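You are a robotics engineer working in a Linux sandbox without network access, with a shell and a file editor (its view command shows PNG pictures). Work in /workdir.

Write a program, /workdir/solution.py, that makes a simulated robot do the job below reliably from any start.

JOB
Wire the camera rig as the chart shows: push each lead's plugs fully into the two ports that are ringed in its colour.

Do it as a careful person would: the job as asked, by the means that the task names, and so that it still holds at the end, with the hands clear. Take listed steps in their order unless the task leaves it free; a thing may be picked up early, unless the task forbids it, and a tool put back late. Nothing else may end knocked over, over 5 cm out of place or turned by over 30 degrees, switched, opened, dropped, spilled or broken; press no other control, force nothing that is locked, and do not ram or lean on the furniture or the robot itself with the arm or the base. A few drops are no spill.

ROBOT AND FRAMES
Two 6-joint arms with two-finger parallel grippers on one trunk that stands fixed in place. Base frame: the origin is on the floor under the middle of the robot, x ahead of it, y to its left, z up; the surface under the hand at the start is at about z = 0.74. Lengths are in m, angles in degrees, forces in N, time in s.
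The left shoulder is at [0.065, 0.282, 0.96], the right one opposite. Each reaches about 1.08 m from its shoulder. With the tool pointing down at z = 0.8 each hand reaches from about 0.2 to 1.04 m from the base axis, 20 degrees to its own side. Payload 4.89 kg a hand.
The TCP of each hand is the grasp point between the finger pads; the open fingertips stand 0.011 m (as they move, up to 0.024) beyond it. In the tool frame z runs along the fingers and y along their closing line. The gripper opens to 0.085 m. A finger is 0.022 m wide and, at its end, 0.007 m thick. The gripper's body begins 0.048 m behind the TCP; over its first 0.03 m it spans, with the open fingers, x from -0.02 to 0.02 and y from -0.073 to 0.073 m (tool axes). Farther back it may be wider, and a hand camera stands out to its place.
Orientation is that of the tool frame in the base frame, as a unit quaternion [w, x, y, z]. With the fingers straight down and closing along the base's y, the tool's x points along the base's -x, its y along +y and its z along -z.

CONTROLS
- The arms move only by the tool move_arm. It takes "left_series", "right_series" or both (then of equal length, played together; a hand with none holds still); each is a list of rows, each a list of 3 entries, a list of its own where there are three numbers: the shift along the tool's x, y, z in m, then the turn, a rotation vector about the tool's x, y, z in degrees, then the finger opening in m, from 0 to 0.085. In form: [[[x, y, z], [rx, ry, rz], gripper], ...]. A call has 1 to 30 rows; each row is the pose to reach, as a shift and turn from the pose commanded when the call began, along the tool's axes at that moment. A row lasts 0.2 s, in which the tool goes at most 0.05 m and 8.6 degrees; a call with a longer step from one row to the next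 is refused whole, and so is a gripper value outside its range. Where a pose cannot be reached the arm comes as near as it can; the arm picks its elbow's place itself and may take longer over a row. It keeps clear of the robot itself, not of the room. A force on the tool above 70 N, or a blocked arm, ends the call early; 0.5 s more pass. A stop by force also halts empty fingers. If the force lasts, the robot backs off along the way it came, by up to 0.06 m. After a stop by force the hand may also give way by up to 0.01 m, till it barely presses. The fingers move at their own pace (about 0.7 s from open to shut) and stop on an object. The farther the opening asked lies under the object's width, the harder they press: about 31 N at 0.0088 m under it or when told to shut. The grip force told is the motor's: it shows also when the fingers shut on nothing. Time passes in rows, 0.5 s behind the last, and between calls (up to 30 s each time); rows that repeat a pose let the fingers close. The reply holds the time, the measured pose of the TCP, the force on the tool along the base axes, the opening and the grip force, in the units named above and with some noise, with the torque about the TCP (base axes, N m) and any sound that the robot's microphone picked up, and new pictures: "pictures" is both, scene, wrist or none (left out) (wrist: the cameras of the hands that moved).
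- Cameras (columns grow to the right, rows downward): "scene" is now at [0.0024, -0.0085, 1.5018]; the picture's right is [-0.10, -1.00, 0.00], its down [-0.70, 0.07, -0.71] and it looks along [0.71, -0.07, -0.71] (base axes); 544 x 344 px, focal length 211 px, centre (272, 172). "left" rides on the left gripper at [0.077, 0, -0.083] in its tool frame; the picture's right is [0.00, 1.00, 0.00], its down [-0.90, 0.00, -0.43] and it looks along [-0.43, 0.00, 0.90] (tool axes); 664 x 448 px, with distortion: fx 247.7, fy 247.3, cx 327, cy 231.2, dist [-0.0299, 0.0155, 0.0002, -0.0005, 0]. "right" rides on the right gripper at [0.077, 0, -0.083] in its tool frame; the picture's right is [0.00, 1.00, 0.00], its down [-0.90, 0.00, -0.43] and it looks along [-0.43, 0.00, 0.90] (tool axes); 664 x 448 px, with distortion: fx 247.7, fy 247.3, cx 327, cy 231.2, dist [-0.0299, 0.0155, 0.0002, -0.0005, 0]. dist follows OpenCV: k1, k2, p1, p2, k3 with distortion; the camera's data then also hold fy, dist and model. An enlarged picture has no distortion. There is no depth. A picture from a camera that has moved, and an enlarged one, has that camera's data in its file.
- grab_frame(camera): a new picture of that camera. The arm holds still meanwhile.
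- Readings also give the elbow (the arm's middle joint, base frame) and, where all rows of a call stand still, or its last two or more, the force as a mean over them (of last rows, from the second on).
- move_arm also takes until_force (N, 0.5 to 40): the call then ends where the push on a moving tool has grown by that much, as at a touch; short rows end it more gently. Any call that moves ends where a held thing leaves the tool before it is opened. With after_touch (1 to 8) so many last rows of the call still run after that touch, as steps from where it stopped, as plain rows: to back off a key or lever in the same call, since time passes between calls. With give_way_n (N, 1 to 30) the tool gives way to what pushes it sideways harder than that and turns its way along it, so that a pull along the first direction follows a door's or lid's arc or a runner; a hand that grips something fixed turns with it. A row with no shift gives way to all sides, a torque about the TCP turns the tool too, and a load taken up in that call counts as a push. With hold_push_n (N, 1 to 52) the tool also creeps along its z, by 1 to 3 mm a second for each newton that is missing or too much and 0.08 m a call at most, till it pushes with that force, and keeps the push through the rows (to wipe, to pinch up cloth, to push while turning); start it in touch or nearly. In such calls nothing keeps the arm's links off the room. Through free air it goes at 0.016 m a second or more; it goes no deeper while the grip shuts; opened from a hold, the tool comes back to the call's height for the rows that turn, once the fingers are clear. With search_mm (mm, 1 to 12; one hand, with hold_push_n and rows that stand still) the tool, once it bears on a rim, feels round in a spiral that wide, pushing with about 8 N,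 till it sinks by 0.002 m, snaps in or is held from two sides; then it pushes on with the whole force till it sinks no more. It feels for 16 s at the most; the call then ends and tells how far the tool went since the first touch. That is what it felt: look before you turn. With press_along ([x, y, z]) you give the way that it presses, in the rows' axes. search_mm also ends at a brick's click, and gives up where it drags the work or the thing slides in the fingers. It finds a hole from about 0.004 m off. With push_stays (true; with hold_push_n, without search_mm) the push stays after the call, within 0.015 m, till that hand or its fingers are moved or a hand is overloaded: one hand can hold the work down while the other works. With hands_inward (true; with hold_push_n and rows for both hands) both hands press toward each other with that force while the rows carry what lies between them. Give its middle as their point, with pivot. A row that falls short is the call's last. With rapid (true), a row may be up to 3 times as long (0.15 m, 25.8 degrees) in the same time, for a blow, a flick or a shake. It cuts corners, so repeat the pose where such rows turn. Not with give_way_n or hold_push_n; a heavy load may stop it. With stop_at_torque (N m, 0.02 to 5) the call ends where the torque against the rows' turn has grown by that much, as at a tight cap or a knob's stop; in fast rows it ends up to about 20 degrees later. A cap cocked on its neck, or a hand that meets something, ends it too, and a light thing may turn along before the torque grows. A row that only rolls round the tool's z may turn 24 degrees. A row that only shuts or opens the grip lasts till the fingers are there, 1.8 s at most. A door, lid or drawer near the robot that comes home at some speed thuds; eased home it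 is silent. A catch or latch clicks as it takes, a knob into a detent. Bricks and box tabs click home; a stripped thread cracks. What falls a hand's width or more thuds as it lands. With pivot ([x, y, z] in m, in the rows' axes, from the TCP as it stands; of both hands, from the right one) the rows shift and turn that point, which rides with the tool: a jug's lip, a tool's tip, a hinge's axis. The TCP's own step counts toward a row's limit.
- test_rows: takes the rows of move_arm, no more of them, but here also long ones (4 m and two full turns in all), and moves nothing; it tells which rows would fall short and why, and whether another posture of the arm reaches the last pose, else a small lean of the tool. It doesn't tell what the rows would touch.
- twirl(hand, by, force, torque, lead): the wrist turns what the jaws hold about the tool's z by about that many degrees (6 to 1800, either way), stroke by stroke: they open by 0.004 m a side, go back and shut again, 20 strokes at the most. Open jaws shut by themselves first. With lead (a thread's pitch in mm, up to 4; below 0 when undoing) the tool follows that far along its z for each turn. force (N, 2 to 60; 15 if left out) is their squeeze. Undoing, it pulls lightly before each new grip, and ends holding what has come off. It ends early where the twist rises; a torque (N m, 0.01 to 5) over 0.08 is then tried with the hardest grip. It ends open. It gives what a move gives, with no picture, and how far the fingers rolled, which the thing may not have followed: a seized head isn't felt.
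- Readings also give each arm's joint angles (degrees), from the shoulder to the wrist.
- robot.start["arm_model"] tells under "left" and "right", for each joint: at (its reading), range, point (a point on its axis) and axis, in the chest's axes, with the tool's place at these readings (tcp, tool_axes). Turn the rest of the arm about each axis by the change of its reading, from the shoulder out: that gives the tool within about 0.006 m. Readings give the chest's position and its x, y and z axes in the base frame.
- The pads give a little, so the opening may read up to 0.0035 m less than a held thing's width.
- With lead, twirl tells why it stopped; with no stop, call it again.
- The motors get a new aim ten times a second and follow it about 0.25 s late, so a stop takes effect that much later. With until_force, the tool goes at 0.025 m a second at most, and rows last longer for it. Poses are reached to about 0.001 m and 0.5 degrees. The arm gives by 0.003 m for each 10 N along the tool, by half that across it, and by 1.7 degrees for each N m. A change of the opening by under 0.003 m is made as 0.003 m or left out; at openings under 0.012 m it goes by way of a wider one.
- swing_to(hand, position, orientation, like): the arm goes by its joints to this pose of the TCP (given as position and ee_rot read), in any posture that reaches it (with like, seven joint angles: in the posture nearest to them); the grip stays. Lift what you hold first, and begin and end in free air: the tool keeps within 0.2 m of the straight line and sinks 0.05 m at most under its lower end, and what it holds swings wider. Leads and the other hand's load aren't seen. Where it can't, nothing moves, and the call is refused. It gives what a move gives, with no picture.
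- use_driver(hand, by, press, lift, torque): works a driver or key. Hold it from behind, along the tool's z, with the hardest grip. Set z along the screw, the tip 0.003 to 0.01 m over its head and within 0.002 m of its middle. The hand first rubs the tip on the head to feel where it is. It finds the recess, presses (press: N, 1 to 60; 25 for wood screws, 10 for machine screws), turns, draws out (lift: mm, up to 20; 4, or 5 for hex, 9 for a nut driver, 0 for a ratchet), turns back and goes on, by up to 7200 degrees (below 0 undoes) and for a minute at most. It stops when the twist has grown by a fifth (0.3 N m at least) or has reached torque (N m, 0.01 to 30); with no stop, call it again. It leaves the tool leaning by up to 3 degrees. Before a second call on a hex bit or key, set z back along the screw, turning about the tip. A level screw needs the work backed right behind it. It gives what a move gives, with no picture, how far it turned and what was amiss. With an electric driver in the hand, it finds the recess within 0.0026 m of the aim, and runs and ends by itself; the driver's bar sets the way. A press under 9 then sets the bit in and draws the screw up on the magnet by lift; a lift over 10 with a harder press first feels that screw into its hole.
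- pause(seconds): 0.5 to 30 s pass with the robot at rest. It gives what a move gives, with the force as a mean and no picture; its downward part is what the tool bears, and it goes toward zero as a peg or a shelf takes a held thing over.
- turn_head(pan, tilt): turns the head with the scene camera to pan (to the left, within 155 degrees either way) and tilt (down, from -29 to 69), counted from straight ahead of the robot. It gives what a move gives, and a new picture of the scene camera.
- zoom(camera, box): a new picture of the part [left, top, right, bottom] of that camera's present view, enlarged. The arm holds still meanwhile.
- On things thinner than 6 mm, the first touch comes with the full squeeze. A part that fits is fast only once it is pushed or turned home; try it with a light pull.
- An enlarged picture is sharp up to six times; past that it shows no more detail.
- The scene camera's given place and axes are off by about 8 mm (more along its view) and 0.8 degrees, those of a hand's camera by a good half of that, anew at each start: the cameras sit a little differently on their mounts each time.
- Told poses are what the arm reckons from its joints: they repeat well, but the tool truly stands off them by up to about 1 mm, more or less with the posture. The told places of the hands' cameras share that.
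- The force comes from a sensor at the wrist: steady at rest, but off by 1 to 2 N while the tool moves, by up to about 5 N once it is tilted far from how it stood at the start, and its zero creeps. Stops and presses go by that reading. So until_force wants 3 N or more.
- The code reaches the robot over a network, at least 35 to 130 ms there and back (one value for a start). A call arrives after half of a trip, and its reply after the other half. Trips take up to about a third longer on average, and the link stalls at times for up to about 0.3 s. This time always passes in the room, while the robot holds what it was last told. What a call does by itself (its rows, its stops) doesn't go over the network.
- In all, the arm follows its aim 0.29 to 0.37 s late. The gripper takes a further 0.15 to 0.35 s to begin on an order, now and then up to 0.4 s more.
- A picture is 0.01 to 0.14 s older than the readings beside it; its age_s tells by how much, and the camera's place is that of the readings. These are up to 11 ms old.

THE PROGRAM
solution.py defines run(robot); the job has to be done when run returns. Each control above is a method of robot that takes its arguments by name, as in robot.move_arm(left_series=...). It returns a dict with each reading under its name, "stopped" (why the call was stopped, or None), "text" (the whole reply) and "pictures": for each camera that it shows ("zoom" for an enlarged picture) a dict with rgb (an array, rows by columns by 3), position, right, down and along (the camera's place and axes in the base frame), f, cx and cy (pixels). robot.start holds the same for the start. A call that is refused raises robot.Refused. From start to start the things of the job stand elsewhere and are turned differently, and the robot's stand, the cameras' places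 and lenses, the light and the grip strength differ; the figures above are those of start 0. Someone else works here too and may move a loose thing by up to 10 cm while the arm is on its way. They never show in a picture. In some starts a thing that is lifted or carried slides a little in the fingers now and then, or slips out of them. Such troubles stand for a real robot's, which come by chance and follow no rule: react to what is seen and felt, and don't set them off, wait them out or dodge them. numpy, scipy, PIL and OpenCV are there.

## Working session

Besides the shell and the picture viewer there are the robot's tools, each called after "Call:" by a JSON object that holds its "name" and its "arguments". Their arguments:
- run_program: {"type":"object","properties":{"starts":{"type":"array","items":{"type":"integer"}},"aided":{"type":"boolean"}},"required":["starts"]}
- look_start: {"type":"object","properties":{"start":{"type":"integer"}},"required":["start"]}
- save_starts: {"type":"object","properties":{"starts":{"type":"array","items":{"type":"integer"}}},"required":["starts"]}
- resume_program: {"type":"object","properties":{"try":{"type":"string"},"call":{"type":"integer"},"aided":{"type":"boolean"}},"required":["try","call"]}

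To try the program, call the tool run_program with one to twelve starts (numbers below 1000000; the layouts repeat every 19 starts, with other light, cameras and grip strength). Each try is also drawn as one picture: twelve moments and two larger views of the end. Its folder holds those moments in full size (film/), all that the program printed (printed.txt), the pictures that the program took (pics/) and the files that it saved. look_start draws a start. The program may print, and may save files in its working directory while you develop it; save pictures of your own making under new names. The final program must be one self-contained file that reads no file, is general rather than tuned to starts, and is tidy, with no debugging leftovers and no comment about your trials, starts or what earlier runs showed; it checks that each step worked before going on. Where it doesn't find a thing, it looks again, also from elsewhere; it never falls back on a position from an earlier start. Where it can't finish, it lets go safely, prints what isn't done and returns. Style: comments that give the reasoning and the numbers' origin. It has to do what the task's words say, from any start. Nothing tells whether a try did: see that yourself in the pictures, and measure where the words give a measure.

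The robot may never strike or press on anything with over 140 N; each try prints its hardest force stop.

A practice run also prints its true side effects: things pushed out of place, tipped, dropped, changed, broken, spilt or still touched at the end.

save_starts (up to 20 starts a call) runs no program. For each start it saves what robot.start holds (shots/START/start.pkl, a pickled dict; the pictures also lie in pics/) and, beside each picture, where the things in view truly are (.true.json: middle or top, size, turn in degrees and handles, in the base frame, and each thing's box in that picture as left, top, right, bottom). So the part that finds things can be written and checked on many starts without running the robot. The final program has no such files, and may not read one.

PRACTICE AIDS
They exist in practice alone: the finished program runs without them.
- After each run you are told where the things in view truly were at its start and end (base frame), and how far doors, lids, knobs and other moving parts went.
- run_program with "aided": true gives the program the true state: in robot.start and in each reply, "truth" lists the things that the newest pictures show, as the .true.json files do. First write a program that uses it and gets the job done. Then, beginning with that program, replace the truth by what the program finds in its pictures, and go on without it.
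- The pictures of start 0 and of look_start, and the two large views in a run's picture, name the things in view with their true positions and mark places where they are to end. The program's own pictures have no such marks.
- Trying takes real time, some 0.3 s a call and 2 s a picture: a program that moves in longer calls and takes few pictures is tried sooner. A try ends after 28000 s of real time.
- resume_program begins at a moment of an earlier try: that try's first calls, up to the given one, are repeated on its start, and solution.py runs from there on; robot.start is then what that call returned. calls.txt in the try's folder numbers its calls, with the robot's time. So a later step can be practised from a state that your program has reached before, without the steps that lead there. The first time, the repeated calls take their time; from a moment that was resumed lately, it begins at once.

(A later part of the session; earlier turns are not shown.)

```bash
cd /workdir && cat src/a_head.py && cat src/d_job.py
```

```text
"""Wire the camera rig: each lead goes into the two ports that are ringed in its colour.

The plugs lie flat and the ports face up, so a plug is taken by a corner of the pads with the
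tool leaning about 45 degrees one way, and pushed in with the tool leaning as much the other way.
Such a grip lets the plug swivel under a side load of 2 to 3 N. That rules out feeling for the
hole, so the plug is aimed by sight: the holding hand's camera and the idle hand's camera, a
quarter turn apart, both see the plug and the rings, and so tell where the one is over the other.

The back row (the devices) is wired first and the front row (the hub) last, because the hand
reaches over the hub to get at the devices.

Lengths are in m, angles in degrees, forces in N.
"""
import itertools

import cv2
import numpy as np
from scipy.optimize import least_squares
from scipy.spatial.transform import Rotation
from scipy.stats import theilslopes

# Hue range and least saturation of each colour. In the hand cameras the hues lie at about 5, 23,
# 46, 130, 221 and 280, and shift by up to 10 with the light. The beige trays (saturation up to
# 0.35) and the teal mat (hue 154 to 179) set the limits for yellow and for green.
COLOURS = {
    "red": (-14, 13, 0.48),
    "orange": (14, 33, 0.55),
    "yellow": (36, 64, 0.55),
    "green": (95, 149, 0.40),
    "blue": (207, 243, 0.40),
    "purple": (252, 310, 0.30),
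}
MAT = (150, 200, 0.15)

# The plugs, as measured in enlarged pictures: width and thickness of the body (equal where it is
# round), width and length of the metal tip. Behind the body a boot tapers to the cord.
PLUGS = {
    "blue": (0.016, 0.012, 0.012, 0.009),
    "green": (0.016, 0.012, 0.012, 0.009),
    "yellow": (0.012, 0.012, 0.0035, 0.014),
    "orange": (0.012, 0.012, 0.0035, 0.014),
    "purple": (0.012, 0.012, 0.0055, 0.010),
    "red": (0.012, 0.012, 0.0055, 0.010),
}
BODY = 0.027
BOOT = 0.010

# The rig, as measured in pictures, in its own frame: origin amid the hub's rings, x toward the
# devices, y along the hub. The ports themselves are measured anew at each start.
RING_RADIUS = 0.015
HUB_HEIGHT = 0.0405                                        # of the hub's top over the table
RIG_BOXES = np.array([
    [[-0.041, -0.164, -0.05], [0.142, 0.164, -0.028]],     # plate
    [[-0.031, -0.132, -0.05], [0.019, 0.132, 0.0]],        # hub
    [[0.064, -0.158, -0.05], [0.132, 0.158, 0.012]],       # devices, with their lenses
    [[0.070, 0.005, -0.05], [0.132, 0.058, 0.018]],        # lamp
])
CHART_FOOT = 0.165      # the chart stands no nearer than this behind the hub's rings,
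CHART_LEAN = 0.33       # leans back by this much for each m of height
CHART_HEIGHT = 0.27     # and is this high

# The far corner of a nearly shut pad in the tool frame (half a finger's width, and the 0.024 m
# that the tips stand beyond the TCP), and how far behind the body's face the pads take a plug:
# from 0.016 m on, the pads' other corner stays off the port's face.
PAD_X, PAD_Z = 0.011, 0.0235
GRIP_BACK = 0.019
FULLY_OPEN = 0.085

TABLE_GUESS = 0.74      # from the task; serves only until the rings are measured
UP = np.array([0.0, 0.0, 1.0])
TOOL_DOWN = np.diag([-1.0, 1.0, -1.0])


class Setback(Exception):
    """A step did not work; the message says what was seen or felt."""


# ---------------------------------------------------------------- geometry

def unit(v):
    return v / np.linalg.norm(v, axis=-1, keepdims=True)


def turn(axis, degrees):
    return cv2.Rodrigues(np.asarray(axis, float) * np.radians(degrees))[0]


def heading(v):
    return np.degrees(np.arctan2(v[1], v[0]))


def tool_axes(yaw, lean):
    """The tool pointing down, leant toward +x by `lean`, then turned about the vertical."""
    return turn(UP, yaw) @ turn([0, 1, 0], -lean) @ TOOL_DOWN


class Pose:
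    """A rigid placement: position p and axes R (as columns)."""

    def __init__(self, p=(0.0, 0.0, 0.0), R=np.eye(3)):
        self.p, self.R = np.array(p, float), np.array(R, float)

    @staticmethod
    def of(step):
        """From a shift and a rotation vector in radians."""
        return Pose(step[:3], cv2.Rodrigues(np.array(step[3:6], float))[0])

    def __matmul__(self, other):
        return Pose(self.p + self.R @ other.p, self.R @ other.R)

    def inverse(self):
        return Pose(-self.R.T @ self.p, self.R.T)

    def place(self, points):
        return np.asarray(points) @ self.R.T + self.p

    def local(self, points):
        return (np.asarray(points) - self.p) @ self.R

    def shifted(self, shift):
        return Pose(self.p + shift, self.R)

    def step_to(self, other):
        """The shift and rotation vector, in this pose's axes, that lead to the other pose."""
        return np.r_[self.local(other.p), Rotation.from_matrix(self.R.T @ other.R).as_rotvec()]

    def gap_to(self, other):
        """Distance and angle to the other pose."""
        step = self.step_to(other)
        return np.linalg.norm(step[:3]), np.degrees(np.linalg.norm(step[3:]))

    def toward(self, other, share):
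        return self @ Pose.of(self.step_to(other) * share)


def box_distance(points, low, high):
    """Signed distance of points from a box that lies along the axes."""
    beyond = np.maximum(low - points, points - high)
    return np.linalg.norm(np.maximum(beyond, 0), axis=-1) + np.minimum(beyond.max(-1), 0)


def circle(radius, count):
    angles = np.arange(count) * 2 * np.pi / count
    return radius * np.c_[np.cos(angles), np.sin(angles), np.zeros(count)]


def around(point, reach):
    """The corners of a box that reaches so far from a point."""
    return point + reach * np.array(list(itertools.product((-1, 1), repeat=3)))


# ---------------------------------------------------------------- taking a plug

class Clutter:
    """How high things stand round a place on the table, as far as one picture tells."""

    def __init__(self, view, middle, reach, table):
        def laid(mask, height):
            return view.from_above(mask, np.r_[middle[:2], table + height], reach, 0.001)[0] > 0.5

        def disc(size):
            return cv2.getStructuringElement(cv2.MORPH_ELLIPSE, (size, size))

        def wider_than(cells, size):
            return cv2.morphologyEx(cells.astype(np.uint8), cv2.MORPH_OPEN, disc(size))

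        coloured = np.max([view.mask(colour) for colour in COLOURS], 0)
        leads, mat = laid(coloured, 0.007), wider_than(laid(view.mask("mat"), 0.012), 3)
        # A tray's rim is as beige as its floor, but it is what borders on the mat. The floor is
        # 4 mm over the table and the rim 12; a cord is 4 mm thick and a plug up to 16.
        tray = wider_than(~laid(coloured, 0.012) & (mat == 0), 3)
        rims = tray & cv2.dilate(mat, disc(11))
        rims = cv2.morphologyEx(rims, cv2.MORPH_CLOSE, disc(9))
        self.tops = np.max([leads * 0.008, wider_than(leads, 8) * 0.017, rims * 0.012], 0)
        self.tops = self.tops.astype(np.float32)
        self.corner, self.table = middle[:2] - reach, table

    def depth(self, points):
        """How deep the points would stick in those things, as a root mean square."""
        tops = sample(self.tops, (points[:, :2] - self.corner)[:, ::-1] / 0.001)
        return np.sqrt(np.mean(np.maximum(0, self.table + tops - points[:, 2]) ** 2))


class Grasp:
    """A way to take a loose plug, with the tool tilted from above it toward its cord."""

    def __init__(self, plug, pose, tilt, back, reverse=False):
        """`back` is how far behind the face the middle of the pads' contact lies."""
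        axis = pose.R[:, 2]
        ahead = -axis if reverse else axis
        across = unit(np.cross(ahead, UP))
        over = np.cross(across, ahead)
        sin, cos, tan = (f(np.radians(tilt)) for f in (np.sin, np.cos, np.tan))
        axes = np.c_[cos * ahead + sin * over, across, sin * ahead - cos * over]
        body = pose.place(plug.parts[0]) - pose.p
        self.width = np.ptp(body @ across)
        # The pads' lowest corner goes to 1.5 mm over what the plug lies on.
        depth = min(np.max(body @ over), 0.007) - 0.0015
        contact = -depth * tan, min(depth / max(tan, 1e-6), 2 * PAD_X / cos - depth * tan)
        corner = pose.p - back * axis - np.mean(contact) * ahead - depth * over
        self.tool = Pose(corner - axes @ [-PAD_X, 0, PAD_Z], axes)
        self.opening = self.width + 0.007
        self.held = self.tool.inverse() @ pose
        # How far the pads' other corner stays off the port's face when the plug is home.
        self.spare = -pose.local(self.tool.place([PAD_X, 0, PAD_Z]))[2]
        self.tilt, self.back = tilt, back

    def fingertips(self):
        """Points on the undersides of the fingers, all along their way from open to shut."""
        edge = [(x, PAD_Z) for x in np.linspace(-PAD_X, PAD_X, 9)]
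        edge += [(x, PAD_Z - up) for x in (-PAD_X, PAD_X) for up in (0.003, 0.006, 0.009, 0.012)]
        sides = np.arange(self.width / 2 + 0.002, self.opening / 2 + 0.009, 0.0015)
        return self.tool.place([(x, y, z) for x, z in edge for y in (*sides, *-sides)])


# ---------------------------------------------------------------- the job

class Job:
    HOVER = 0.018       # of the tip over the port while it is aimed: its ring still shows whole

    def __init__(self, robot):
        self.robot = robot
        self.hands = left, right = Hand(robot, "left"), Hand(robot, "right")
        left.other, right.other = right, left
        self.plugs = {colour: Plug(colour) for colour in COLOURS}
        self.rig = self.room = None
        self.owners = {}                    # by colour: the hand on whose side the lead lies

    def set_rig(self, rig):
        self.rig, self.room = rig, Room(rig)
        for hand in self.hands:
            hand.room = self.room

    # ------------------------------------------------------------ survey

    def first_looks(self):
        """Pictures in which to look for the rig, each from another place."""
        scene = self.robot.start["pictures"]["scene"]
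        reach = [(x, y, TABLE_GUESS) for x in (0.5, 1.0) for y in (-0.35, 0.4)]
        yield enlarge(self.robot, "scene", scene, camera_pose(scene), reach)
        for hand in self.hands:             # back and up from the start, which is free air
            hand.follow([Pose([0.45, hand.sign * 0.2, 1.12], tool_axes(0, 20))], FULLY_OPEN)
            yield hand.look(reach)
        yield enlarge(self.robot, "scene", scene, camera_pose(scene), reach)

    def survey(self):
        """Find the rig, and measure its ports and both hand cameras' mounts."""
        looks = (ring_blobs(view, TABLE_GUESS + HUB_HEIGHT + 0.005) for view in self.first_looks())
        rings = next(filter(None, map(ring_rows, looks)), None)
        if rings is None:
            raise Setback("the rig's rings are not to be seen")
        self.set_rig(Rig(rings))
        middle, views = self.rig.rings().mean(0), []
        # Turns about two axes show where a camera sits on its hand; near and far views show the
        # scale. These four (inward yaw, lean, distance, sideways) settle it to about 0.5 mm.
        for hand in self.hands:
            for yaw, lean, distance, aside in ((-30, 12, 0.2, 0.1), (0, 55, 0.21, -0.03),
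                                               (70, 35, 0.23, 0), (0, 25, 0.42, 0)):
                target = middle + [0, hand.sign * aside, 0]
                poses = (hand.viewpoint(target, -hand.sign * yaw, lean + more, distance)
                         for more in (0, 10, 20))
                pose = next((p for p in poses if hand.clearance(p, alone=True) > 0.04), None)
                if pose:
                    hand.go(pose, FULLY_OPEN)
                    views.append(hand.look(np.concatenate([around(r, 0.035) for r in self.rig.rings()])))
            hand.park()
        mounts = self.rig.calibrate(views)
        self.set_rig(self.rig)
        for hand in self.hands:
            hand.mount_error = mounts[hand.side]
        note("rig", self.rig.pose.p.round(4), heading(self.rig.pose.R[:, 0]).round(2), {k[0][:3] + k[1][0]: (p * 1000).round(1).tolist() for k, p in self.rig.ports.items()})  #DEV

    def overview(self, hand, x=-0.03, y=0.31):
        """A picture of the table about this place of the rig's frame, y to the hand's side."""
        target = self.room.frame.place([x, hand.sign * y, -HUB_HEIGHT])
        poses = (hand.viewpoint(target, 0, lean, 0.27) for lean in (-5, 5, 15, 25))
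        pose = next((pose for pose in poses if hand.clearance(pose, FULLY_OPEN, True) > 0.02), None)
        if pose is None:
            raise Setback("the hand cannot get over the table to look")
        hand.go(pose, FULLY_OPEN)
        return hand.look()

    def loose_blobs(self, view, plug):
        """Where the view shows blobs like this colour's plugs, other than rings and chart."""
        hidden = []
        for key in ((plug.colour, "hub"), (plug.colour, "device")):
            ring = self.rig.port(key) + circle(RING_RADIUS + 0.002, 12)
            standing = self.rig.port(key) + around(UP * 0.02, np.array([0.01, 0.01, 0.02]))
            hidden += [ring, standing] if key in self.rig.plugged else [ring]
        middle = view.at_height(view.centre, self.rig.table() + 0.01)
        blobs = plug.blobs(view, middle, 0.33, [h for h in hidden if view.pose.local(h)[:, 2].min() > 0.02])
        return [blob for blob in blobs if self.room.frame.local(blob)[0] < CHART_FOOT + 0.02]

    def share_leads(self):
        """Look at both sides of the table: which leads lie there, and where does it end?"""
        for hand in self.hands:
            view = self.overview(hand)
            self.room.see_side(view, hand.side)
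            for colour, plug in self.plugs.items():
                for blob in self.loose_blobs(view, plug)[:1]:
                    self.owners[colour] = self.hands[int(self.rig.pose.local(blob)[1] < 0)]
        note("owners", {c: h.side for c, h in self.owners.items()})  #DEV

    # ------------------------------------------------------------ picking up

    def loose_plugs(self, hand, plug):
        """Each loose plug of the colour that the hand finds, with the picture that shows it."""
        for x, y in ((-0.03, 0.31), (-0.06, 0.08), (0.08, 0.1), (0.1, 0.33), (-0.06, -0.1)):
            blobs = self.loose_blobs(self.overview(hand, x, y), plug)[:3]
            blobs.sort(key=lambda blob: DEV_ORDER * hand.sign * blob[1])
            for blob in blobs:
                view = hand.look(around(blob, np.array([0.045, 0.045, 0.003])))
                pose, share = plug.fit_lying([view], blob, self.rig.table())
                note("lying", plug.colour, describe(self, pose), "share %.2f" % share)  #DEV
                if share > 0.5:
                    yield view, pose

    def seat(self, hand, plug, key, held):
        """The tool pose in which the plug, held like that, is home in the port; or None."""
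        yaws = (0, 180) if plug.flat else range(-180, 180, 5)
        tools = [Pose(self.rig.port(key), self.rig.pose.R @ turn(UP, yaw) @ TOOL_DOWN) @ held.inverse()
                 for yaw in yaws]
        # The hand comes from the front if it can, else from its own side.
        front = self.rig.pose.R @ turn(UP, -hand.sign)[:, 1]
        load, hand.load = hand.load, hand.load[:0]
        tool = next((tool for tool in sorted(tools, key=lambda tool: -tool.R[:, 1] @ front)[:19]
                     if all(hand.clearance(tool.shifted(UP * up), plug.width, True) > 0.003
                            for up in (0.008, plug.tip + self.HOVER))), None)
        hand.load = load
        return tool

    def best_grasp(self, hand, plug, key, pose, clutter):
        """The grasp that leaves the plug ready for its port and meets the least; or None."""
        grasps = [Grasp(plug, pose, tilt, back) for tilt in (50, 45, 55, 40, 35, 60, 30)
                  for back in np.arange(0.013, 0.0235, 0.001)]
        grasps = [grasp for grasp in grasps if grasp.spare > 0.002]
        for grasp in grasps:
            grasp.depth = clutter.depth(grasp.fingertips())
        grasps.sort(key=lambda g: g.depth / 0.0001 + abs(g.tilt - 50) / 10 + abs(g.spare - 0.004) / 0.003)
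        for grasp in grasps:
            if (hand.clearance(grasp.tool.shifted(UP * 0.004), grasp.opening, True) > 0.004
                    and self.seat(hand, plug, key, grasp.held)):
                note("grasp tilt", grasp.tilt, "back %.1f spare %.1f depth %.2f" % (grasp.back * 1000, grasp.spare * 1000, grasp.depth * 1000))  #DEV
                return grasp
        return None

    def pick(self, hand, plug, key):
        """Take a loose plug of the colour; gives its pose in the tool frame."""
        for view, pose in self.loose_plugs(hand, plug):
            clutter = Clutter(view, pose.p, 0.06, self.rig.table())
            grasp = self.best_grasp(hand, plug, key, pose, clutter)
            if grasp:
                break
        else:
            raise Setback("no plug of the colour lies where it can be taken")
        # A second look, from close by, gives the height and shows whether the plug is still there.
        poses = (grasp.tool.shifted(up * UP - back * grasp.tool.R[:, 2])
                 for back, up in ((0.06, 0), (0.04, 0.015), (0.02, 0.03), (0, 0.04), (0, 0.025)))
        hand.go(next((p for p in poses if hand.clearance(p, grasp.opening, True) > 0.008), grasp.tool),
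                grasp.opening + 0.02)
        near = hand.look(around(pose.place(-UP * BODY / 2), np.array([0.035, 0.035, 0.003])))
        pose, share = plug.fit_lying([view, near], pose.place(-UP * BODY / 2), self.rig.table())
        note("lying2", plug.colour, describe(self, pose), "share %.2f" % share)  #DEV
        grasp = share > 0.45 and self.best_grasp(hand, plug, key, pose, clutter)
        if not grasp:
            raise Setback("the plug does not lie as it was seen")
        return self.take(hand, plug, grasp)

    def take(self, hand, plug, grasp):
        hand.go(grasp.tool.shifted(UP * 0.016), grasp.opening)
        miss = hand.pose.p - hand.aim.p
        hand.follow([grasp.tool.shifted(-miss * [1, 1, 0])], speed=0.05, until_force=4)
        short = hand.pose.p[2] - grasp.tool.p[2]
        note("descent short %.1f" % (short * 1000), "miss", ((hand.pose.p - grasp.tool.p) * 1000).round(1), hand.force)  #DEV
        if short > 0.003:
            hand.follow([hand.aim.shifted(UP * 0.03)])
            raise Setback("the fingers met something over the plug")
        hand.send([hand.aim], 0)
        # The gap tells which sides are gripped, and whether a cord is caught too.
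        flat = abs(hand.gap - plug.width) < 0.0012
        if not flat and abs(hand.gap - plug.thickness) > 0.0012:
            gap = hand.gap
            hand.send([hand.aim], grasp.opening)
            hand.follow([hand.aim.shifted(UP * 0.03)])
            raise Setback(f"the fingers shut to {gap * 1000:.0f} mm, which is not the plug's size")
        seen = hand.pose.inverse() @ grasp.tool @ grasp.held
        axis = unit(seen.R[:, 2] * [1, 0, 1])
        held = plug.frame(seen.p * [1, 0, 1], axis, np.eye(3)[1] if flat else np.cross(np.eye(3)[1], axis))
        self.set_load(hand, plug, held)
        self.carry(hand, [hand.aim.shifted(UP * 0.02)])
        return held

    @staticmethod
    def set_load(hand, plug, held):
        along = np.array([plug.tip - 0.003, -0.006, -0.014, -0.022, -0.033])
        hand.load = np.c_[held.place(np.outer(along, UP)), [0.004, 0.008, 0.008, 0.008, 0.004]]

    @staticmethod
    def carry(hand, path):
        """Go slowly, so that the cord does not fling the other plug, and check the grip."""
        if not hand.follow(path, speed=0.09) or hand.gap < 0.009:
            raise Setback("the plug slipped from the fingers" if hand.gap < 0.009 else "the hand was stopped")

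    # ------------------------------------------------------------ aiming

    def watchpoints(self, hand, key, tool):
        """Poses from which the other hand sees the plug from the side, the best first."""
        watcher, target = hand.other, self.rig.port(key) + UP * 0.025
        yaw = heading(np.cross(tool.R[:, 1], UP))
        options = []
        for side, angle, lean, distance in itertools.product(
                (1, -1), (80, 65, 95, 50), (45, 33), (0.25, 0.3, 0.21, 0.36)):
            azimuth = (yaw + side * angle + 180) % 360 - 180
            if -35 < -watcher.sign * azimuth < 115:
                cost = abs(angle - 78) / 15 + (45 - lean) / 12 + abs(distance - 0.25) / 0.06
                options.append((cost, watcher.viewpoint(target, azimuth, lean, distance)))
        holder = hand.arm.balls(tool, 0.03)
        for _, pose in sorted(options, key=lambda option: option[0]):
            balls = watcher.arm.balls(pose, FULLY_OPEN)
            if balls is not None and self.room.clearance(balls, holder) > 0.02:
                yield pose

    def sight(self, hand, plug, key, held):
        """Look at plug and rings with both cameras; gives the plug's pose in the tool frame."""
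        port = self.rig.port(key)
        points = np.r_[around(port, np.array([0.06, 0.06, 0])), around((hand.pose @ held).p + UP * 0.015, 0.035)]
        views = [hand.look(points), hand.other.look(points)]
        if not self.rig.register(views):
            raise Setback("the rings are not where they were")
        tool = views[0].told @ hand.mount.inverse()
        pose, share = plug.fit_held(*views, Fingers(hand.side, tool, hand.gap), held)
        step = held.step_to(tool.inverse() @ pose)  #DEV
        note("sight", key, "share %.2f" % share, "moved in hand", (step[:3] * 1000).round(1), np.degrees(step[3:]).round(1), "y %.1f" % ((tool.inverse() @ pose).p[1] * 1000))  #DEV
        if share < 0.45:
            return None
        return tool.inverse() @ pose

    def aim(self, hand, plug, key, held):
        """Bring the plug over its port and measure how it is held there."""
        watchpoints = None
        for _ in range(6):
            seat = self.seat(hand, plug, key, held)
            if seat is None:
                raise Setback("as the plug is held, the hand cannot bring it to the port")
            hover = seat.shifted(UP * (plug.tip + self.HOVER))
            self.set_load(hand, plug, held)
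            path = hand.route(hover, hand.gap) or hand.other.park() and hand.route(hover, hand.gap)
            if not path:
                raise Setback("there is no clear way to the port")
            self.carry(hand, path)
            if watchpoints is None:
                watchpoints = self.watchpoints(hand, key, hover)
                hand.other.go(next(watchpoints), FULLY_OPEN)
            seen = self.sight(hand, plug, key, held)
            if seen is None:
                hand.other.go(next(watchpoints), FULLY_OPEN)
                continue
            held = seen
            seat = self.seat(hand, plug, key, held)
            if seat and np.all(np.less(hover.gap_to(seat.shifted(UP * (plug.tip + self.HOVER))), (0.006, 8))):
                return held, seat
        raise Setback("the plug could not be made out in the fingers")

    # ------------------------------------------------------------ pushing home

    def push(self, hand, plug, held, seat):
        """Push the plug home in steps. True if it is; False if it bears on the rim or jams."""
        grip = held.place(-UP * GRIP_BACK)

        def steer(drop, force):
            # The arm bends under the push, so the grip is steered back over the hole at each
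            # step. What the hole itself pushes it aside (0.3 mm for each N) is not fought.
            off = hand.pose.place(grip) - seat.place(grip) - 0.0003 * force
            axes = seat.R @ hand.pose.R.T @ hand.aim.R
            goal = Pose(hand.aim.place(grip) - [off[0], off[1], drop] - axes @ grip, axes)
            return hand.send([hand.aim.toward(goal, 0.5), goal, goal])

        self.carry(hand, [seat.shifted(UP * (plug.tip + 0.004))])
        steer(hand.pose.p[2] - seat.p[2] - plug.tip - 0.0015, np.zeros(3))
        rest, snapped = hand.force, False
        for _ in range(18):
            force = hand.force - rest
            left = (hand.pose.place(grip) - seat.place(grip))[2]
            note("  push left %.1f" % (left * 1000), "off", ((hand.pose.place(grip) - seat.place(grip))[:2] * 1000).round(2), "F", force.round(1), "turn %.2f" % hand.pose.gap_to(seat)[1], "snap" * snapped)  #DEV
            if hand.gap < 0.009:
                raise Setback("the plug slipped from the fingers")
            if left < 0.001 and (snapped or force[2] > 31):
                return True
            if force[2] > 34 or (force[2] > 6 and left > plug.tip - 0.0007):
                return False
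            snapped |= "snap" in steer(0.004, force)["text"]
        return False

    def insert(self, hand, plug, key, held):
        for _ in range(4):
            held, seat = self.aim(hand, plug, key, held)
            home = self.push(hand, plug, held, seat)
            hand.send([hand.aim.toward(hand.pose, 0.5), hand.pose, hand.pose])      # ease off
            if home:
                break
            self.carry(hand, [hand.aim.shifted(UP * (plug.tip + 0.012))])
        else:
            raise Setback("the plug does not go in")
        dev_pull(self, hand, key)  #DEV
        hand.send([hand.aim], plug.width + 0.012)
        hand.load = hand.load[:0]
        hand.follow([hand.aim.shifted(-0.05 * hand.aim.R[:, 2])])
        self.rig.plugged.add(key)

    def wire(self, key):
        hand, plug = self.owners[key[0]], self.plugs[key[0]]
        self.insert(hand, plug, key, self.pick(hand, plug, key))
```

```bash
cd /workdir && cat src/b_vision.py
```

```text
# ---------------------------------------------------------------- pictures

def sample(image, uv):
    """Bilinear values of a picture at an array of pixels; zero outside it."""
    flat = np.clip(uv.reshape(-1, 2), -9, 9999).astype(np.float32)
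    padded = np.zeros((-(-len(flat) // 1024) * 1024, 2), np.float32)    # remap wants a 2D map
    padded[:len(flat)] = flat
    values = cv2.remap(image, padded.reshape(-1, 1024, 2), None, cv2.INTER_LINEAR)
    return values.reshape(-1, *image.shape[2:])[:len(flat)].reshape(uv.shape[:-1] + image.shape[2:])


def camera_pose(picture):
    axes = np.stack([picture["right"], picture["down"], picture["along"]], 1)
    return Pose(picture["position"], Rotation.from_matrix(axes).as_matrix())


class View:
    """A picture without distortion, and where it was taken from."""

    def __init__(self, picture, camera, mount_error=Pose()):
        self.camera = camera
        self.rgb = picture["rgb"].astype(np.float32) / 255
        self.hsv = cv2.cvtColor(cv2.GaussianBlur(self.rgb, (0, 0), 0.6), cv2.COLOR_RGB2HSV)
        self.told = camera_pose(picture)
        self.pose = self.told @ mount_error
        self.f = picture["f"]
        self.centre = np.array([picture["cx"], picture["cy"]]) - 0.5    # to pixel indices
        self.size = np.array(self.rgb.shape[1::-1])
        self.masks = {}

    def project(self, points, pose=None):
        seen = (pose or self.pose).local(points)
        return seen[..., :2] / np.maximum(seen[..., 2:], 1e-3) * self.f + self.centre

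    def rays(self, uv):
        flat = (np.asarray(uv) - self.centre) / self.f
        return unit(np.concatenate([flat, np.ones_like(flat[..., :1])], -1) @ self.pose.R.T)

    def at_height(self, uv, z):
        rays = self.rays(uv)
        return self.pose.p + rays * (z - self.pose.p[2]) / np.minimum(rays[..., 2:], -1e-3)

    def pixels_per_m(self, point):
        return self.f / self.pose.local(point)[2]

    def shows(self, uv, margin=0):
        return np.all((uv > margin) & (uv < self.size - 1 - margin), -1)

    def mask(self, colour):
        if colour not in self.masks:
            low, high, saturation = COLOURS.get(colour, MAT)
            hue, sat, value = np.moveaxis(self.hsv, -1, 0)
            # Black parts have a random hue, so some absolute colourfulness is asked for too.
            fits = ((hue - low) % 360 <= high - low) & (sat > saturation) & (sat * value > 0.06)
            self.masks[colour] = fits.astype(np.float32)
        return self.masks[colour]

    def from_above(self, image, middle, reach, cell):
        """The image laid on the level plane through `middle`, and the place of each cell."""
        steps = np.arange(-reach, reach, cell)
        grid = middle + np.stack(np.meshgrid(steps, steps, [0.0], indexing="ij"), -1)[:, :, 0]
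        return sample(image, self.project(grid)), grid

    def edges(self, colour, uv, normals, reach):
        """Where the colour ends along each outward normal, within `reach` pixels of uv."""
        steps = np.arange(-np.ceil(reach) - 3, np.ceil(reach) + 3.1, 0.5)
        inside = sample(self.mask(colour), uv[:, None] + steps[:, None] * normals[:, None])
        sums = np.cumsum(inside, 1)
        drop = (2 * sums[:, 6:-6] - sums[:, :-12] - sums[:, 12:]) / 6      # 3 px before - after
        best = np.argmax(drop - 0.2 * np.abs(steps[6:-6]) / reach, 1)
        rough = uv + (steps[6:-6][best] + 0.25)[:, None] * normals
        # The mask's border depends on its thresholds. The true edge lies where the blur has mixed
        # the colours of both sides equally; the sum of the inner colour's shares finds that place.
        across = np.arange(-3.5, 3.6, 0.5)
        profile = sample(self.rgb, rough[:, None] + across[:, None] * normals[:, None])
        inner, outer = profile[:, :2].mean(1), profile[:, -2:].mean(1)
        contrast = np.maximum(np.sum((inner - outer) ** 2, 1), 1e-6)
        share = np.einsum("nkc,nc->nk", profile - outer[:, None], inner - outer) / contrast[:, None]
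        offset = np.clip(share, 0, 1).sum(1) * 0.5 - 3.75
        found = (drop[np.arange(len(uv)), best] > 0.7) & self.shows(rough, 4)
        return rough + offset[:, None] * normals, found


# ---------------------------------------------------------------- the rig

def ring_blobs(view, z):
    """Colour and middle of each blob that would be a round ring if it lay at height z."""
    blobs = []
    for colour in COLOURS:
        mask = cv2.morphologyEx(view.mask(colour).astype(np.uint8), cv2.MORPH_CLOSE, np.ones((3, 3)))
        for contour in cv2.findContours(mask, cv2.RETR_EXTERNAL, cv2.CHAIN_APPROX_NONE)[0]:
            if len(contour) < 16:
                continue
            flat = view.at_height(contour[:, 0], z)[:, :2].astype(np.float32)
            middle, sides, _ = cv2.minAreaRect(flat)
            filled = cv2.contourArea(flat) > 0.6 * sides[0] * sides[1]      # a disc fills 0.79
            if filled and 1.35 * RING_RADIUS < min(sides) and max(sides) < 2.8 * RING_RADIUS:
                blobs.append((colour, np.array([*middle, z])))
    return blobs


def ring_rows(blobs):
    """The hub's and the devices' rings among the blobs, by (colour, row), or None.

    Of each colour the hub's ring is the nearest to the robot and the device's the next: the
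    chart's dots lie behind both. Both rows have to come out straight.
    """
    if not blobs:
        return None
    middle = np.median([point for _, point in blobs], 0)
    rings = {}
    for colour in COLOURS:
        points = [p for c, p in blobs if c == colour and np.linalg.norm(p - middle) < 0.25]
        if len(points) < 2:
            return None
        rings[colour, "hub"], rings[colour, "device"] = sorted(points, key=lambda p: p[0])[:2]
    for row in ("hub", "device"):
        points = np.array([rings[colour, row][:2] for colour in COLOURS])
        if np.linalg.svd(points - points.mean(0))[1][1] > 0.03:
            return None
    return rings


def ring_middle(view, colour, guess, reach):
    """The pixel at the middle of the ring within `reach` of `guess`; None if it does not show."""
    radii = np.hypot(*np.mgrid[-19:20, -19:20]) * 0.001
    inside = (radii > 0.008) & (radii < RING_RADIUS - 0.0005)      # the port itself is dark
    outside = (radii > RING_RADIUS + 0.001) & (radii < 0.019)
    flat, grid = view.from_above(view.mask(colour), guess, reach + 0.019, 0.001)
    scores = cv2.filter2D(flat, -1, inside / inside.sum() - outside / outside.sum())[19:-19, 19:-19]
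    if scores.max() < 0.3:
        return None
    middle = grid[19:-19, 19:-19][np.unravel_index(scores.argmax(), scores.shape)]
    pixel, scale = view.project(middle), view.pixels_per_m(middle)
    rim = view.project(middle + circle(RING_RADIUS, 40)) - pixel
    along = unit(np.roll(rim, -1, 0) - np.roll(rim, 1, 0))
    normals = along[:, ::-1] * [1, -1]
    normals *= np.sign(np.sum(normals * rim))
    seen, found = view.edges(colour, pixel + rim, normals, max(2, 0.0025 * scale))
    # Shift and size are fitted to the rim; what plugs and cords hide of it is weighed out. The
    # size has to be free, since blur and colour cast swell or shrink a ring by about 1 %.
    terms = np.c_[normals, np.sum(normals * rim, 1)][found]
    offsets = np.sum(normals * (seen - pixel - rim), 1)[found]
    noise, step = max(0.25, 0.00012 * scale), np.zeros(3)
    for slack in (8, 4, 2, 1, 1, 1):
        weights = 1 / (1 + ((offsets - terms @ step) / (noise * slack)) ** 2)
        step = np.linalg.solve((terms.T * weights) @ terms + np.diag([1e-6, 1e-6, (noise / 0.01) ** 2]),
                               (terms.T * weights) @ offsets)
    return pixel + step[:2] if np.sum(np.abs(offsets - terms @ step) < 2 * noise) >= 22 else None


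class Rig:
    """Where the rig stands, where its ports are on it, and which of them are plugged."""

    # Told tool poses are off by a few tenths of a mm with the posture, so each view is allowed a
    # nudge of its own. The cameras' mounting errors are those that the task names.
    NUDGE = np.r_[[0.0004] * 3, np.radians([0.05] * 3)]
    MOUNT = np.r_[[0.005] * 3, np.radians([0.6] * 3)]
    SIGHT = 0.0001      # how well a ring's middle is seen

    def __init__(self, rings):
        self.plugged = set()
        self.set_rings(rings)

    def set_rings(self, rings):
        hub = np.array([rings[colour, "hub"] for colour in COLOURS])
        along = np.linalg.svd(hub[:, :2] - hub[:, :2].mean(0))[2][0]
        self.pose = Pose(hub.mean(0), turn(UP, heading(along * np.sign(along[1])) - 90))
        self.ports = {key: self.pose.local(point) for key, point in rings.items()}

    def port(self, key):
        return self.pose.place(self.ports[key])

    def rings(self):
        return self.pose.place(list(self.ports.values()))

    def table(self):
        return self.pose.p[2] - HUB_HEIGHT

    def sightings(self, view, reach):
        """The numbers of the rings that a view shows, their pixels, and a pixel's weight."""
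        rings = self.rings()
        pixels = [ring_middle(view, key[0], ring, reach) if view.shows(view.project(ring)) else None
                  for key, ring in zip(self.ports, rings)]
        numbers = np.array([n for n, pixel in enumerate(pixels) if pixel is not None], int)
        weights = view.pose.local(rings[numbers])[:, 2:] / (view.f * self.SIGHT)
        return numbers, np.reshape([pixels[n] for n in numbers], (-1, 2)), weights

    @staticmethod
    def adjust(views, sightings, unpack, count):
        """Fit `count` unknowns of spread 1, which `unpack` turns into rings and camera poses."""
        def misfit(x, shares):
            rings, poses = unpack(x)
            errors = np.concatenate([
                (view.project(rings[numbers], pose) - pixels) * weights
                for view, pose, (numbers, pixels, weights) in zip(views, poses, sightings)])
            return np.r_[x, (errors * shares).ravel()]

        x, shares = np.zeros(count), 0.1
        for slack in (10, 3, 3):            # false sightings lose their weight from round to round
            x = least_squares(misfit, x, args=(shares,), method="lm").x
            errors = np.linalg.norm(misfit(x, 1)[count:].reshape(-1, 2), axis=1)
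            shares = 1 / np.sqrt(1 + (errors[:, None] / slack) ** 2)
        return x, errors < 4

    def calibrate(self, views):
        """Fit the rings and each camera's mounting error to views from several sides."""
        cameras = sorted({view.camera for view in views})
        for reach in (0.04, 0.005):
            sightings = [self.sightings(view, reach) for view in views]
            start = self.rings()
            first_nudge = start.size + 6 * len(cameras)

            def mounts(x):
                return dict(zip(cameras, x[start.size:first_nudge].reshape(-1, 6) * self.MOUNT))

            def unpack(x):
                mount, nudges = mounts(x), x[first_nudge:].reshape(-1, 6) * self.NUDGE
                return start + x[:start.size].reshape(-1, 3) * 0.03, [
                    view.told @ Pose.of(mount[view.camera] + nudge) for view, nudge in zip(views, nudges)]

            x, good = self.adjust(views, sightings, unpack, first_nudge + 6 * len(views))
            rings, poses = unpack(x)
            self.set_rings(dict(zip(self.ports, rings)))
            for view, pose in zip(views, poses):
                view.pose = pose
        counts = np.bincount(np.concatenate([s[0] for s in sightings])[good], minlength=len(self.ports))
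        note("calibrate", counts, [len(s[0]) for s in sightings], good.mean(), "nudges", np.abs(x[first_nudge:]).max().round(1), {c: np.r_[m[:3] * 1000, np.degrees(m[3:])].round(2) for c, m in mounts(x).items()})  #DEV
        if counts.min() < 3 or good.mean() < 0.85 or np.abs(x[first_nudge:]).max() > 4.5:
            raise Setback("the views of the rings do not agree")
        return {camera: Pose.of(mount) for camera, mount in mounts(x).items()}

    def register(self, views):
        """Fit the rig's place, and a nudge for each view, to the rings. True if they fit."""
        sightings = [self.sightings(view, 0.015) for view in views]
        local = np.array(list(self.ports.values()))
        if len({number for numbers, _, _ in sightings for number in numbers}) < 2:
            return False

        def stand(x):
            return self.pose @ Pose.of([x[0] * 0.01, x[1] * 0.01, 0, 0, 0, x[2] * 0.05])

        def unpack(x):
            nudges = x[3:].reshape(-1, 6) * self.NUDGE
            return stand(x).place(local), [v.pose @ Pose.of(nudge) for v, nudge in zip(views, nudges)]

        x, good = self.adjust(views, sightings, unpack, 3 + 6 * len(views))
        note("register", [len(s[0]) for s in sightings], int(good.sum()), "rig mm/deg", (x[:3] * [10, 10, 2.86]).round(2), "nudges", x[3:].round(1))  #DEV
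        if good.sum() < 2 or good.mean() < 0.6 or np.abs(x[3:]).max() > 5:
            return False
        for view, pose in zip(views, unpack(x)[1]):
            view.pose = pose
        self.pose = stand(x)
        return True

    def find_again(self, view):
        """Find a rig that was moved: try the poses that put two of its rings on two blobs."""
        blobs = ring_blobs(view, self.pose.p[2] + 0.005)
        pairs = [(self.ports[key], point) for colour, point in blobs
                 for key in self.ports if key[0] == colour]
        best, most = None, 2
        for (own_a, seen_a), (own_b, seen_b) in itertools.combinations(pairs, 2):
            span = np.linalg.norm(own_a - own_b)
            if span > 0.04 and abs(span - np.linalg.norm(seen_a - seen_b)) < 0.01:
                axes = turn(UP, heading(seen_b - seen_a) - heading(own_b - own_a))
                pose = Pose([*(seen_a - axes @ own_a)[:2], self.pose.p[2]], axes)
                misses = np.array([np.linalg.norm((pose.place(a) - b)[:2]) for a, b in pairs])
                votes = np.sum(np.maximum(0, 1 - (misses / 0.015) ** 2))
                if votes > most and pose.gap_to(self.pose)[1] < 45:
                    best, most = pose, votes
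        if best is None:
            return False
        before, self.pose = self.pose, best
        if self.register([view]):
            return True
        self.pose = before
        return False


# ---------------------------------------------------------------- the plugs

class Plug:
    """The shape of a colour's plugs.

    In a plug's frame the origin is the middle of the face that meets the port, z runs along
    the tip and y across the wider side.
    """

    def __init__(self, colour):
        self.colour = colour
        self.width, self.thickness, tip_width, self.tip = PLUGS[colour]
        self.flat = self.width > self.thickness
        if self.flat:                       # a box whose edges are rounded by 1.5 mm
            size = np.array([self.thickness, self.width, BODY])
            ball = unit(np.array([d for d in itertools.product((-1, 0, 1), repeat=3) if any(d)]))
            body = (around(-UP * BODY / 2, size / 2 - 0.0015)[:, None] + ball * 0.0015).reshape(-1, 3)
            tip = around(UP * self.tip / 2, np.array([0.0045, tip_width, self.tip]) / 2)
        else:
            body = np.r_[circle(self.width / 2, 32), circle(self.width / 2, 32) - BODY * UP]
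            tip = np.r_[circle(tip_width / 2, 12), circle(tip_width / 2, 12) + self.tip * UP]
        boot = np.r_[circle(0.004, 16) - BODY * UP, circle(0.00275, 16) - (BODY + BOOT) * UP]
        self.parts = [body, boot, tip]
        # A flat pattern (along, across) for the rough search: what is coloured, and what is not.
        side = self.width / 2 + (0.0035 if self.flat else 0.0025)
        self.coloured = np.array(
            [(s, t) for s in np.linspace(-0.002, 0.002 - BODY, 6) for t in (-0.004, 0, 0.004)]
            + [(-BODY - s, 0) for s in (0.002, 0.004, 0.006, 0.008, 0.010, 0.012)])
        self.plain = np.array(
            [(s, t) for s in np.linspace(-0.002, 0.002 - BODY, 6) for t in (-side, side)]
            + [(s, t) for s in (0.004, 0.007) for t in (-0.004, 0, 0.004)]
            + [(-BODY - s, t) for s in (0.005, 0.008) for t in (-0.006, 0.006)])

    @staticmethod
    def frame(face, axis, across):
        across = unit(across - axis * (across @ axis))
        return Pose(face, np.c_[np.cross(across, axis), across, axis])

    def likeness(self, views, faces, axes, hand=None):
        """For each guess, how well the pattern fits the colour: 1 at best, 0 for no likeness."""
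        total = 0
        for view in views:
            sides = unit(np.cross(axes, faces - view.pose.p))
            shares = []
            for pattern in (self.coloured, self.plain):
                points = (faces[:, None] + pattern[:, :1] * axes[:, None]
                          + pattern[:, 1:] * sides[:, None])
                values = sample(view.mask(self.colour), view.project(points))
                free = ~hand.hides(view, points) if hand else np.ones(values.shape)
                shares.append((values * free).sum(1) / np.maximum(free.sum(1), len(pattern) / 2))
            total = total + shares[0] - shares[1]
        return total / len(views)

    def search(self, views, middles, axes, hand=None, fixed=np.zeros(3)):
        """The best of the guesses at the body's middle and axis, improved by random steps that
        have no part along `fixed`. Gives the face's middle and the axis."""
        dice = np.random.default_rng(0)
        for spread in (1.0, 0.7, 0.45, 0.3, 0.15, 0):
            scores = self.likeness(views, middles + axes * BODY / 2, axes, hand)
            kept = np.repeat(np.argsort(-scores)[:30], 30)
            steps = dice.normal(size=(2, len(kept), 3)) * spread
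            steps -= (steps @ fixed)[..., None] * fixed
            steps[:, ::30] = 0
            middles, axes = middles[kept] + steps[0] * 0.002, unit(axes[kept] + steps[1] * 0.15)
        return middles[0] + axes[0] * BODY / 2, axes[0]

    def outline(self, view, pose, hand):
        """Points of the body's and the boot's silhouette that should show, and their normals."""
        corners = [view.project(pose.place(part)).astype(np.float32) for part in self.parts]
        hulls = [cv2.convexHull(uv, returnPoints=False)[:, 0] for uv in corners]
        scale = view.pixels_per_m(pose.p)
        points, normals = [], []
        for number in (0, 1):
            ring = np.r_[hulls[number], hulls[number][:1]]
            uv, solid = corners[number][ring], self.parts[number][ring]
            run = np.r_[0, np.cumsum(np.linalg.norm(np.diff(uv, axis=0), axis=1))]
            stops = np.arange(0, run[-1], 0.001 * scale)
            on_part = np.stack([np.interp(stops, run, column) for column in solid.T], 1)
            pixels = view.project(pose.place(on_part))
            ahead, behind = unit(np.roll(pixels, -1, 0) - pixels), unit(pixels - np.roll(pixels, 1, 0))
            outward = unit(ahead + behind)[:, ::-1] * [1, -1]
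            outward *= np.sign(np.sum(outward * (pixels - pixels.mean(0))))
            # Corners are blurred, the cord leaves the boot's end, and the parts cover each other.
            keep = (np.sum(ahead * behind, 1) > 0.8) & (on_part[:, 2] > 0.001 - BODY - BOOT)
            for other in [1 - number] + [2] * int(pose.local(view.pose.p)[2] > 0):
                hull = corners[other][hulls[other]]
                keep &= [cv2.pointPolygonTest(hull, tuple(p), True) < -0.0006 * scale for p in pixels]
            keep &= view.shows(pixels, 4)
            if hand and view.camera == hand.side:       # its sides are lost among the pads
                keep &= (on_part[:, 2] > -0.002) & (np.abs(outward[:, 0]) < 0.5)
            elif hand:
                keep &= ~hand.hides(view, pose.place(on_part))
            points.append(on_part[keep])
            normals.append(outward[keep])
        return np.concatenate(points), np.concatenate(normals)

    def fit(self, views, pose, freedom, hand=None):
        """Fit the pose to the edges in the views; also gives the share of each outline that fits.

        The rows of `freedom` are the steps that the pose may take, each of a likely size.
        """
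        for reach in (0.003, 0.0018, 0.001, 0.0007):
            marks, counts = [], []
            for view in views:
                points, normals = self.outline(view, pose, hand)
                if len(points) < 3:
                    return pose, np.zeros(len(views))
                scale = view.pixels_per_m(pose.p)
                seen, found = view.edges(self.colour, view.project(pose.place(points)), normals,
                                         max(2, reach * scale))
                marks.append((points[found], seen[found], normals[found] / (scale * 0.0002)))
                counts.append(len(points))

            def misfit(x):
                moved = pose @ Pose.of(x @ freedom)
                return np.concatenate([x] + [
                    np.sum((view.project(moved.place(points)) - seen) * normals, 1)
                    for view, (points, seen, normals) in zip(views, marks)])

            result = least_squares(misfit, np.zeros(len(freedom)), loss="cauchy",
                                   f_scale=max(1, reach / 0.0008), max_nfev=15)
            pose = pose @ Pose.of(result.x @ freedom)
        good = np.abs(result.fun[len(freedom):]) < 2
        good = np.split(good, np.cumsum([len(points) for points, _, _ in marks])[:-1])
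        self.last = marks, good, counts  #DEV
        return pose, np.array([g.sum() for g in good]) / np.maximum(counts, 25)

    def fit_held(self, own, side, hand, held):
        """The pose of the plug between the pads, where it was last known to be `held`.

        It may have slid and swivelled, but only in the pads' plane, and that shows from the side.
        """
        closing = hand.tool.R[:, 1]
        tool = hand.tool.shifted(hand.middle(own) * closing)
        dice, count = np.random.default_rng(0), 4000
        spread = dice.choice([0.15, 0.4, 1], (count, 1)) * [1, 0, 1]
        middles = held.place(-UP * BODY / 2) * [1, 0, 1] + dice.normal(size=(count, 3)) * spread * 0.008
        axes = unit(held.R[:, 2] + dice.normal(size=(count, 3)) * spread * 0.6)
        face, axis = self.search([own, side], tool.place(middles), axes @ tool.R.T, hand, closing)
        pose = self.frame(face, axis, closing if abs(held.R[1, 1]) > 0.7 else np.cross(closing, axis))
        across = closing @ pose.R
        freedom = np.array([[*np.cross(across, UP) * 0.004, 0, 0, 0], [*UP * 0.004, 0, 0, 0],
                            [0, 0, 0, *across * 0.15]])
        pose, shares = self.fit([own, side], pose, freedom, hand)
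        return pose, shares[1]

    def fit_lying(self, views, middle, table):
        """The pose of a loose plug that the first view shows in the direction of `middle`."""
        dice, count = np.random.default_rng(0), 12000
        # Most lie level on the table or a tray; some lie higher, or lean on something.
        raised = dice.random(count) < 0.5
        heights = table + np.where(raised, dice.uniform(0.006, 0.06, count), 0.009)
        ray = middle - views[0].pose.p
        middles = views[0].pose.p + np.outer((heights - views[0].pose.p[2]) / ray[2], ray)
        middles[:, :2] += dice.normal(size=(count, 2)) * 0.003
        yaws = dice.uniform(0, 2 * np.pi, count)
        axes = unit(np.c_[np.cos(yaws), np.sin(yaws), raised * dice.normal(size=count) * 0.6])
        face, axis = self.search(views, middles, axes)
        level = self.frame(face, axis, np.cross(UP, axis))
        rolls = (0, 90, 45, 135) if self.flat else (0,)
        freedom = np.diag([0.004] * 3 + [0.15, 0.15, 0.3])[:6 if self.flat else 5]
        fits = [self.fit(views, level @ Pose(R=turn(UP, roll)), freedom) for roll in rolls]
        pose, shares = max(fits, key=lambda fit: fit[1].sum())
        return pose, shares.min()

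    def blobs(self, view, middle, reach, hidden):
        """Middles of the blobs near `middle` that are as thick as a body, the likeliest first.

        `hidden` are sets of points; what lies behind their outlines is left out.
        """
        mask = view.mask(self.colour).copy()
        for points in hidden:
            hull = cv2.convexHull(np.round(view.project(points)).astype(np.int32))
            cv2.fillConvexPoly(mask, hull, 0)
        flat, grid = view.from_above(mask, middle, reach, 0.001)
        disc = cv2.getStructuringElement(cv2.MORPH_ELLIPSE, (8, 8))      # a cord is 4 mm thick
        thick = cv2.morphologyEx((flat > 0.5).astype(np.uint8), cv2.MORPH_OPEN, disc)
        count, labels = cv2.connectedComponents(thick)
        body_area, blobs = self.width * BODY * 1e6, []
        for label in range(1, count):
            cells = grid[labels == label]
            if 0.25 * body_area < len(cells) < 3.5 * body_area:
                blobs.append((abs(np.log(len(cells) / body_area)), cells.mean(0)))
        return [point for _, point in sorted(blobs, key=lambda blob: blob[0])]


class Fingers:
    """Two fingers as they stand: where their own camera sees them, and what they hide."""

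    def __init__(self, side, tool, gap):
        self.side, self.tool, self.gap = side, tool, gap

    def middle(self, view):
        """How far along the closing line their own camera sees their plane of symmetry.

        The plug's own edges do not serve for this, because the pads mirror its colour.
        """
        step, half = 0.00005, round((self.gap / 2 + 0.009) / 0.00005)
        across = np.arange(-half - 40, half + 41) * step
        points = [[(PAD_X, y, z) for y in across] for z in np.arange(0.004, 0.021, 0.0005)]
        strip = cv2.GaussianBlur(sample(view.rgb, view.project(self.tool.place(points))), (0, 0), 3)
        edges = np.sqrt(np.linalg.norm(np.gradient(strip, axis=1), axis=2)).mean(0)
        windows = [edges[n:n + 2 * half + 1] for n in range(81)]
        self.scores = [np.corrcoef(window, window[::-1])[0, 1] for window in windows]  #DEV
        return (np.argmax([np.corrcoef(window, window[::-1])[0, 1] for window in windows]) - 40) * step

    def hides(self, view, points):
        if view.camera == self.side:        # a hand's own camera looks along the gap
            return np.zeros(points.shape[:-1], bool)
        eye, points = self.tool.local(view.pose.p), self.tool.local(points)
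        hidden = np.zeros(points.shape[:-1], bool)
        for depth in (0.0, 0.007, 0.014):   # through the nearer finger, with a margin of 1.5 mm
            y = np.sign(eye[1]) * (self.gap / 2 + depth)
            met = points + (eye - points) * ((y - points[..., 1:2]) / (eye[1] - points[..., 1:2]))
            hidden |= (np.abs(met[..., 0]) < PAD_X + 0.0015) & (met[..., 2] < PAD_Z + 0.0015)
        return hidden
```

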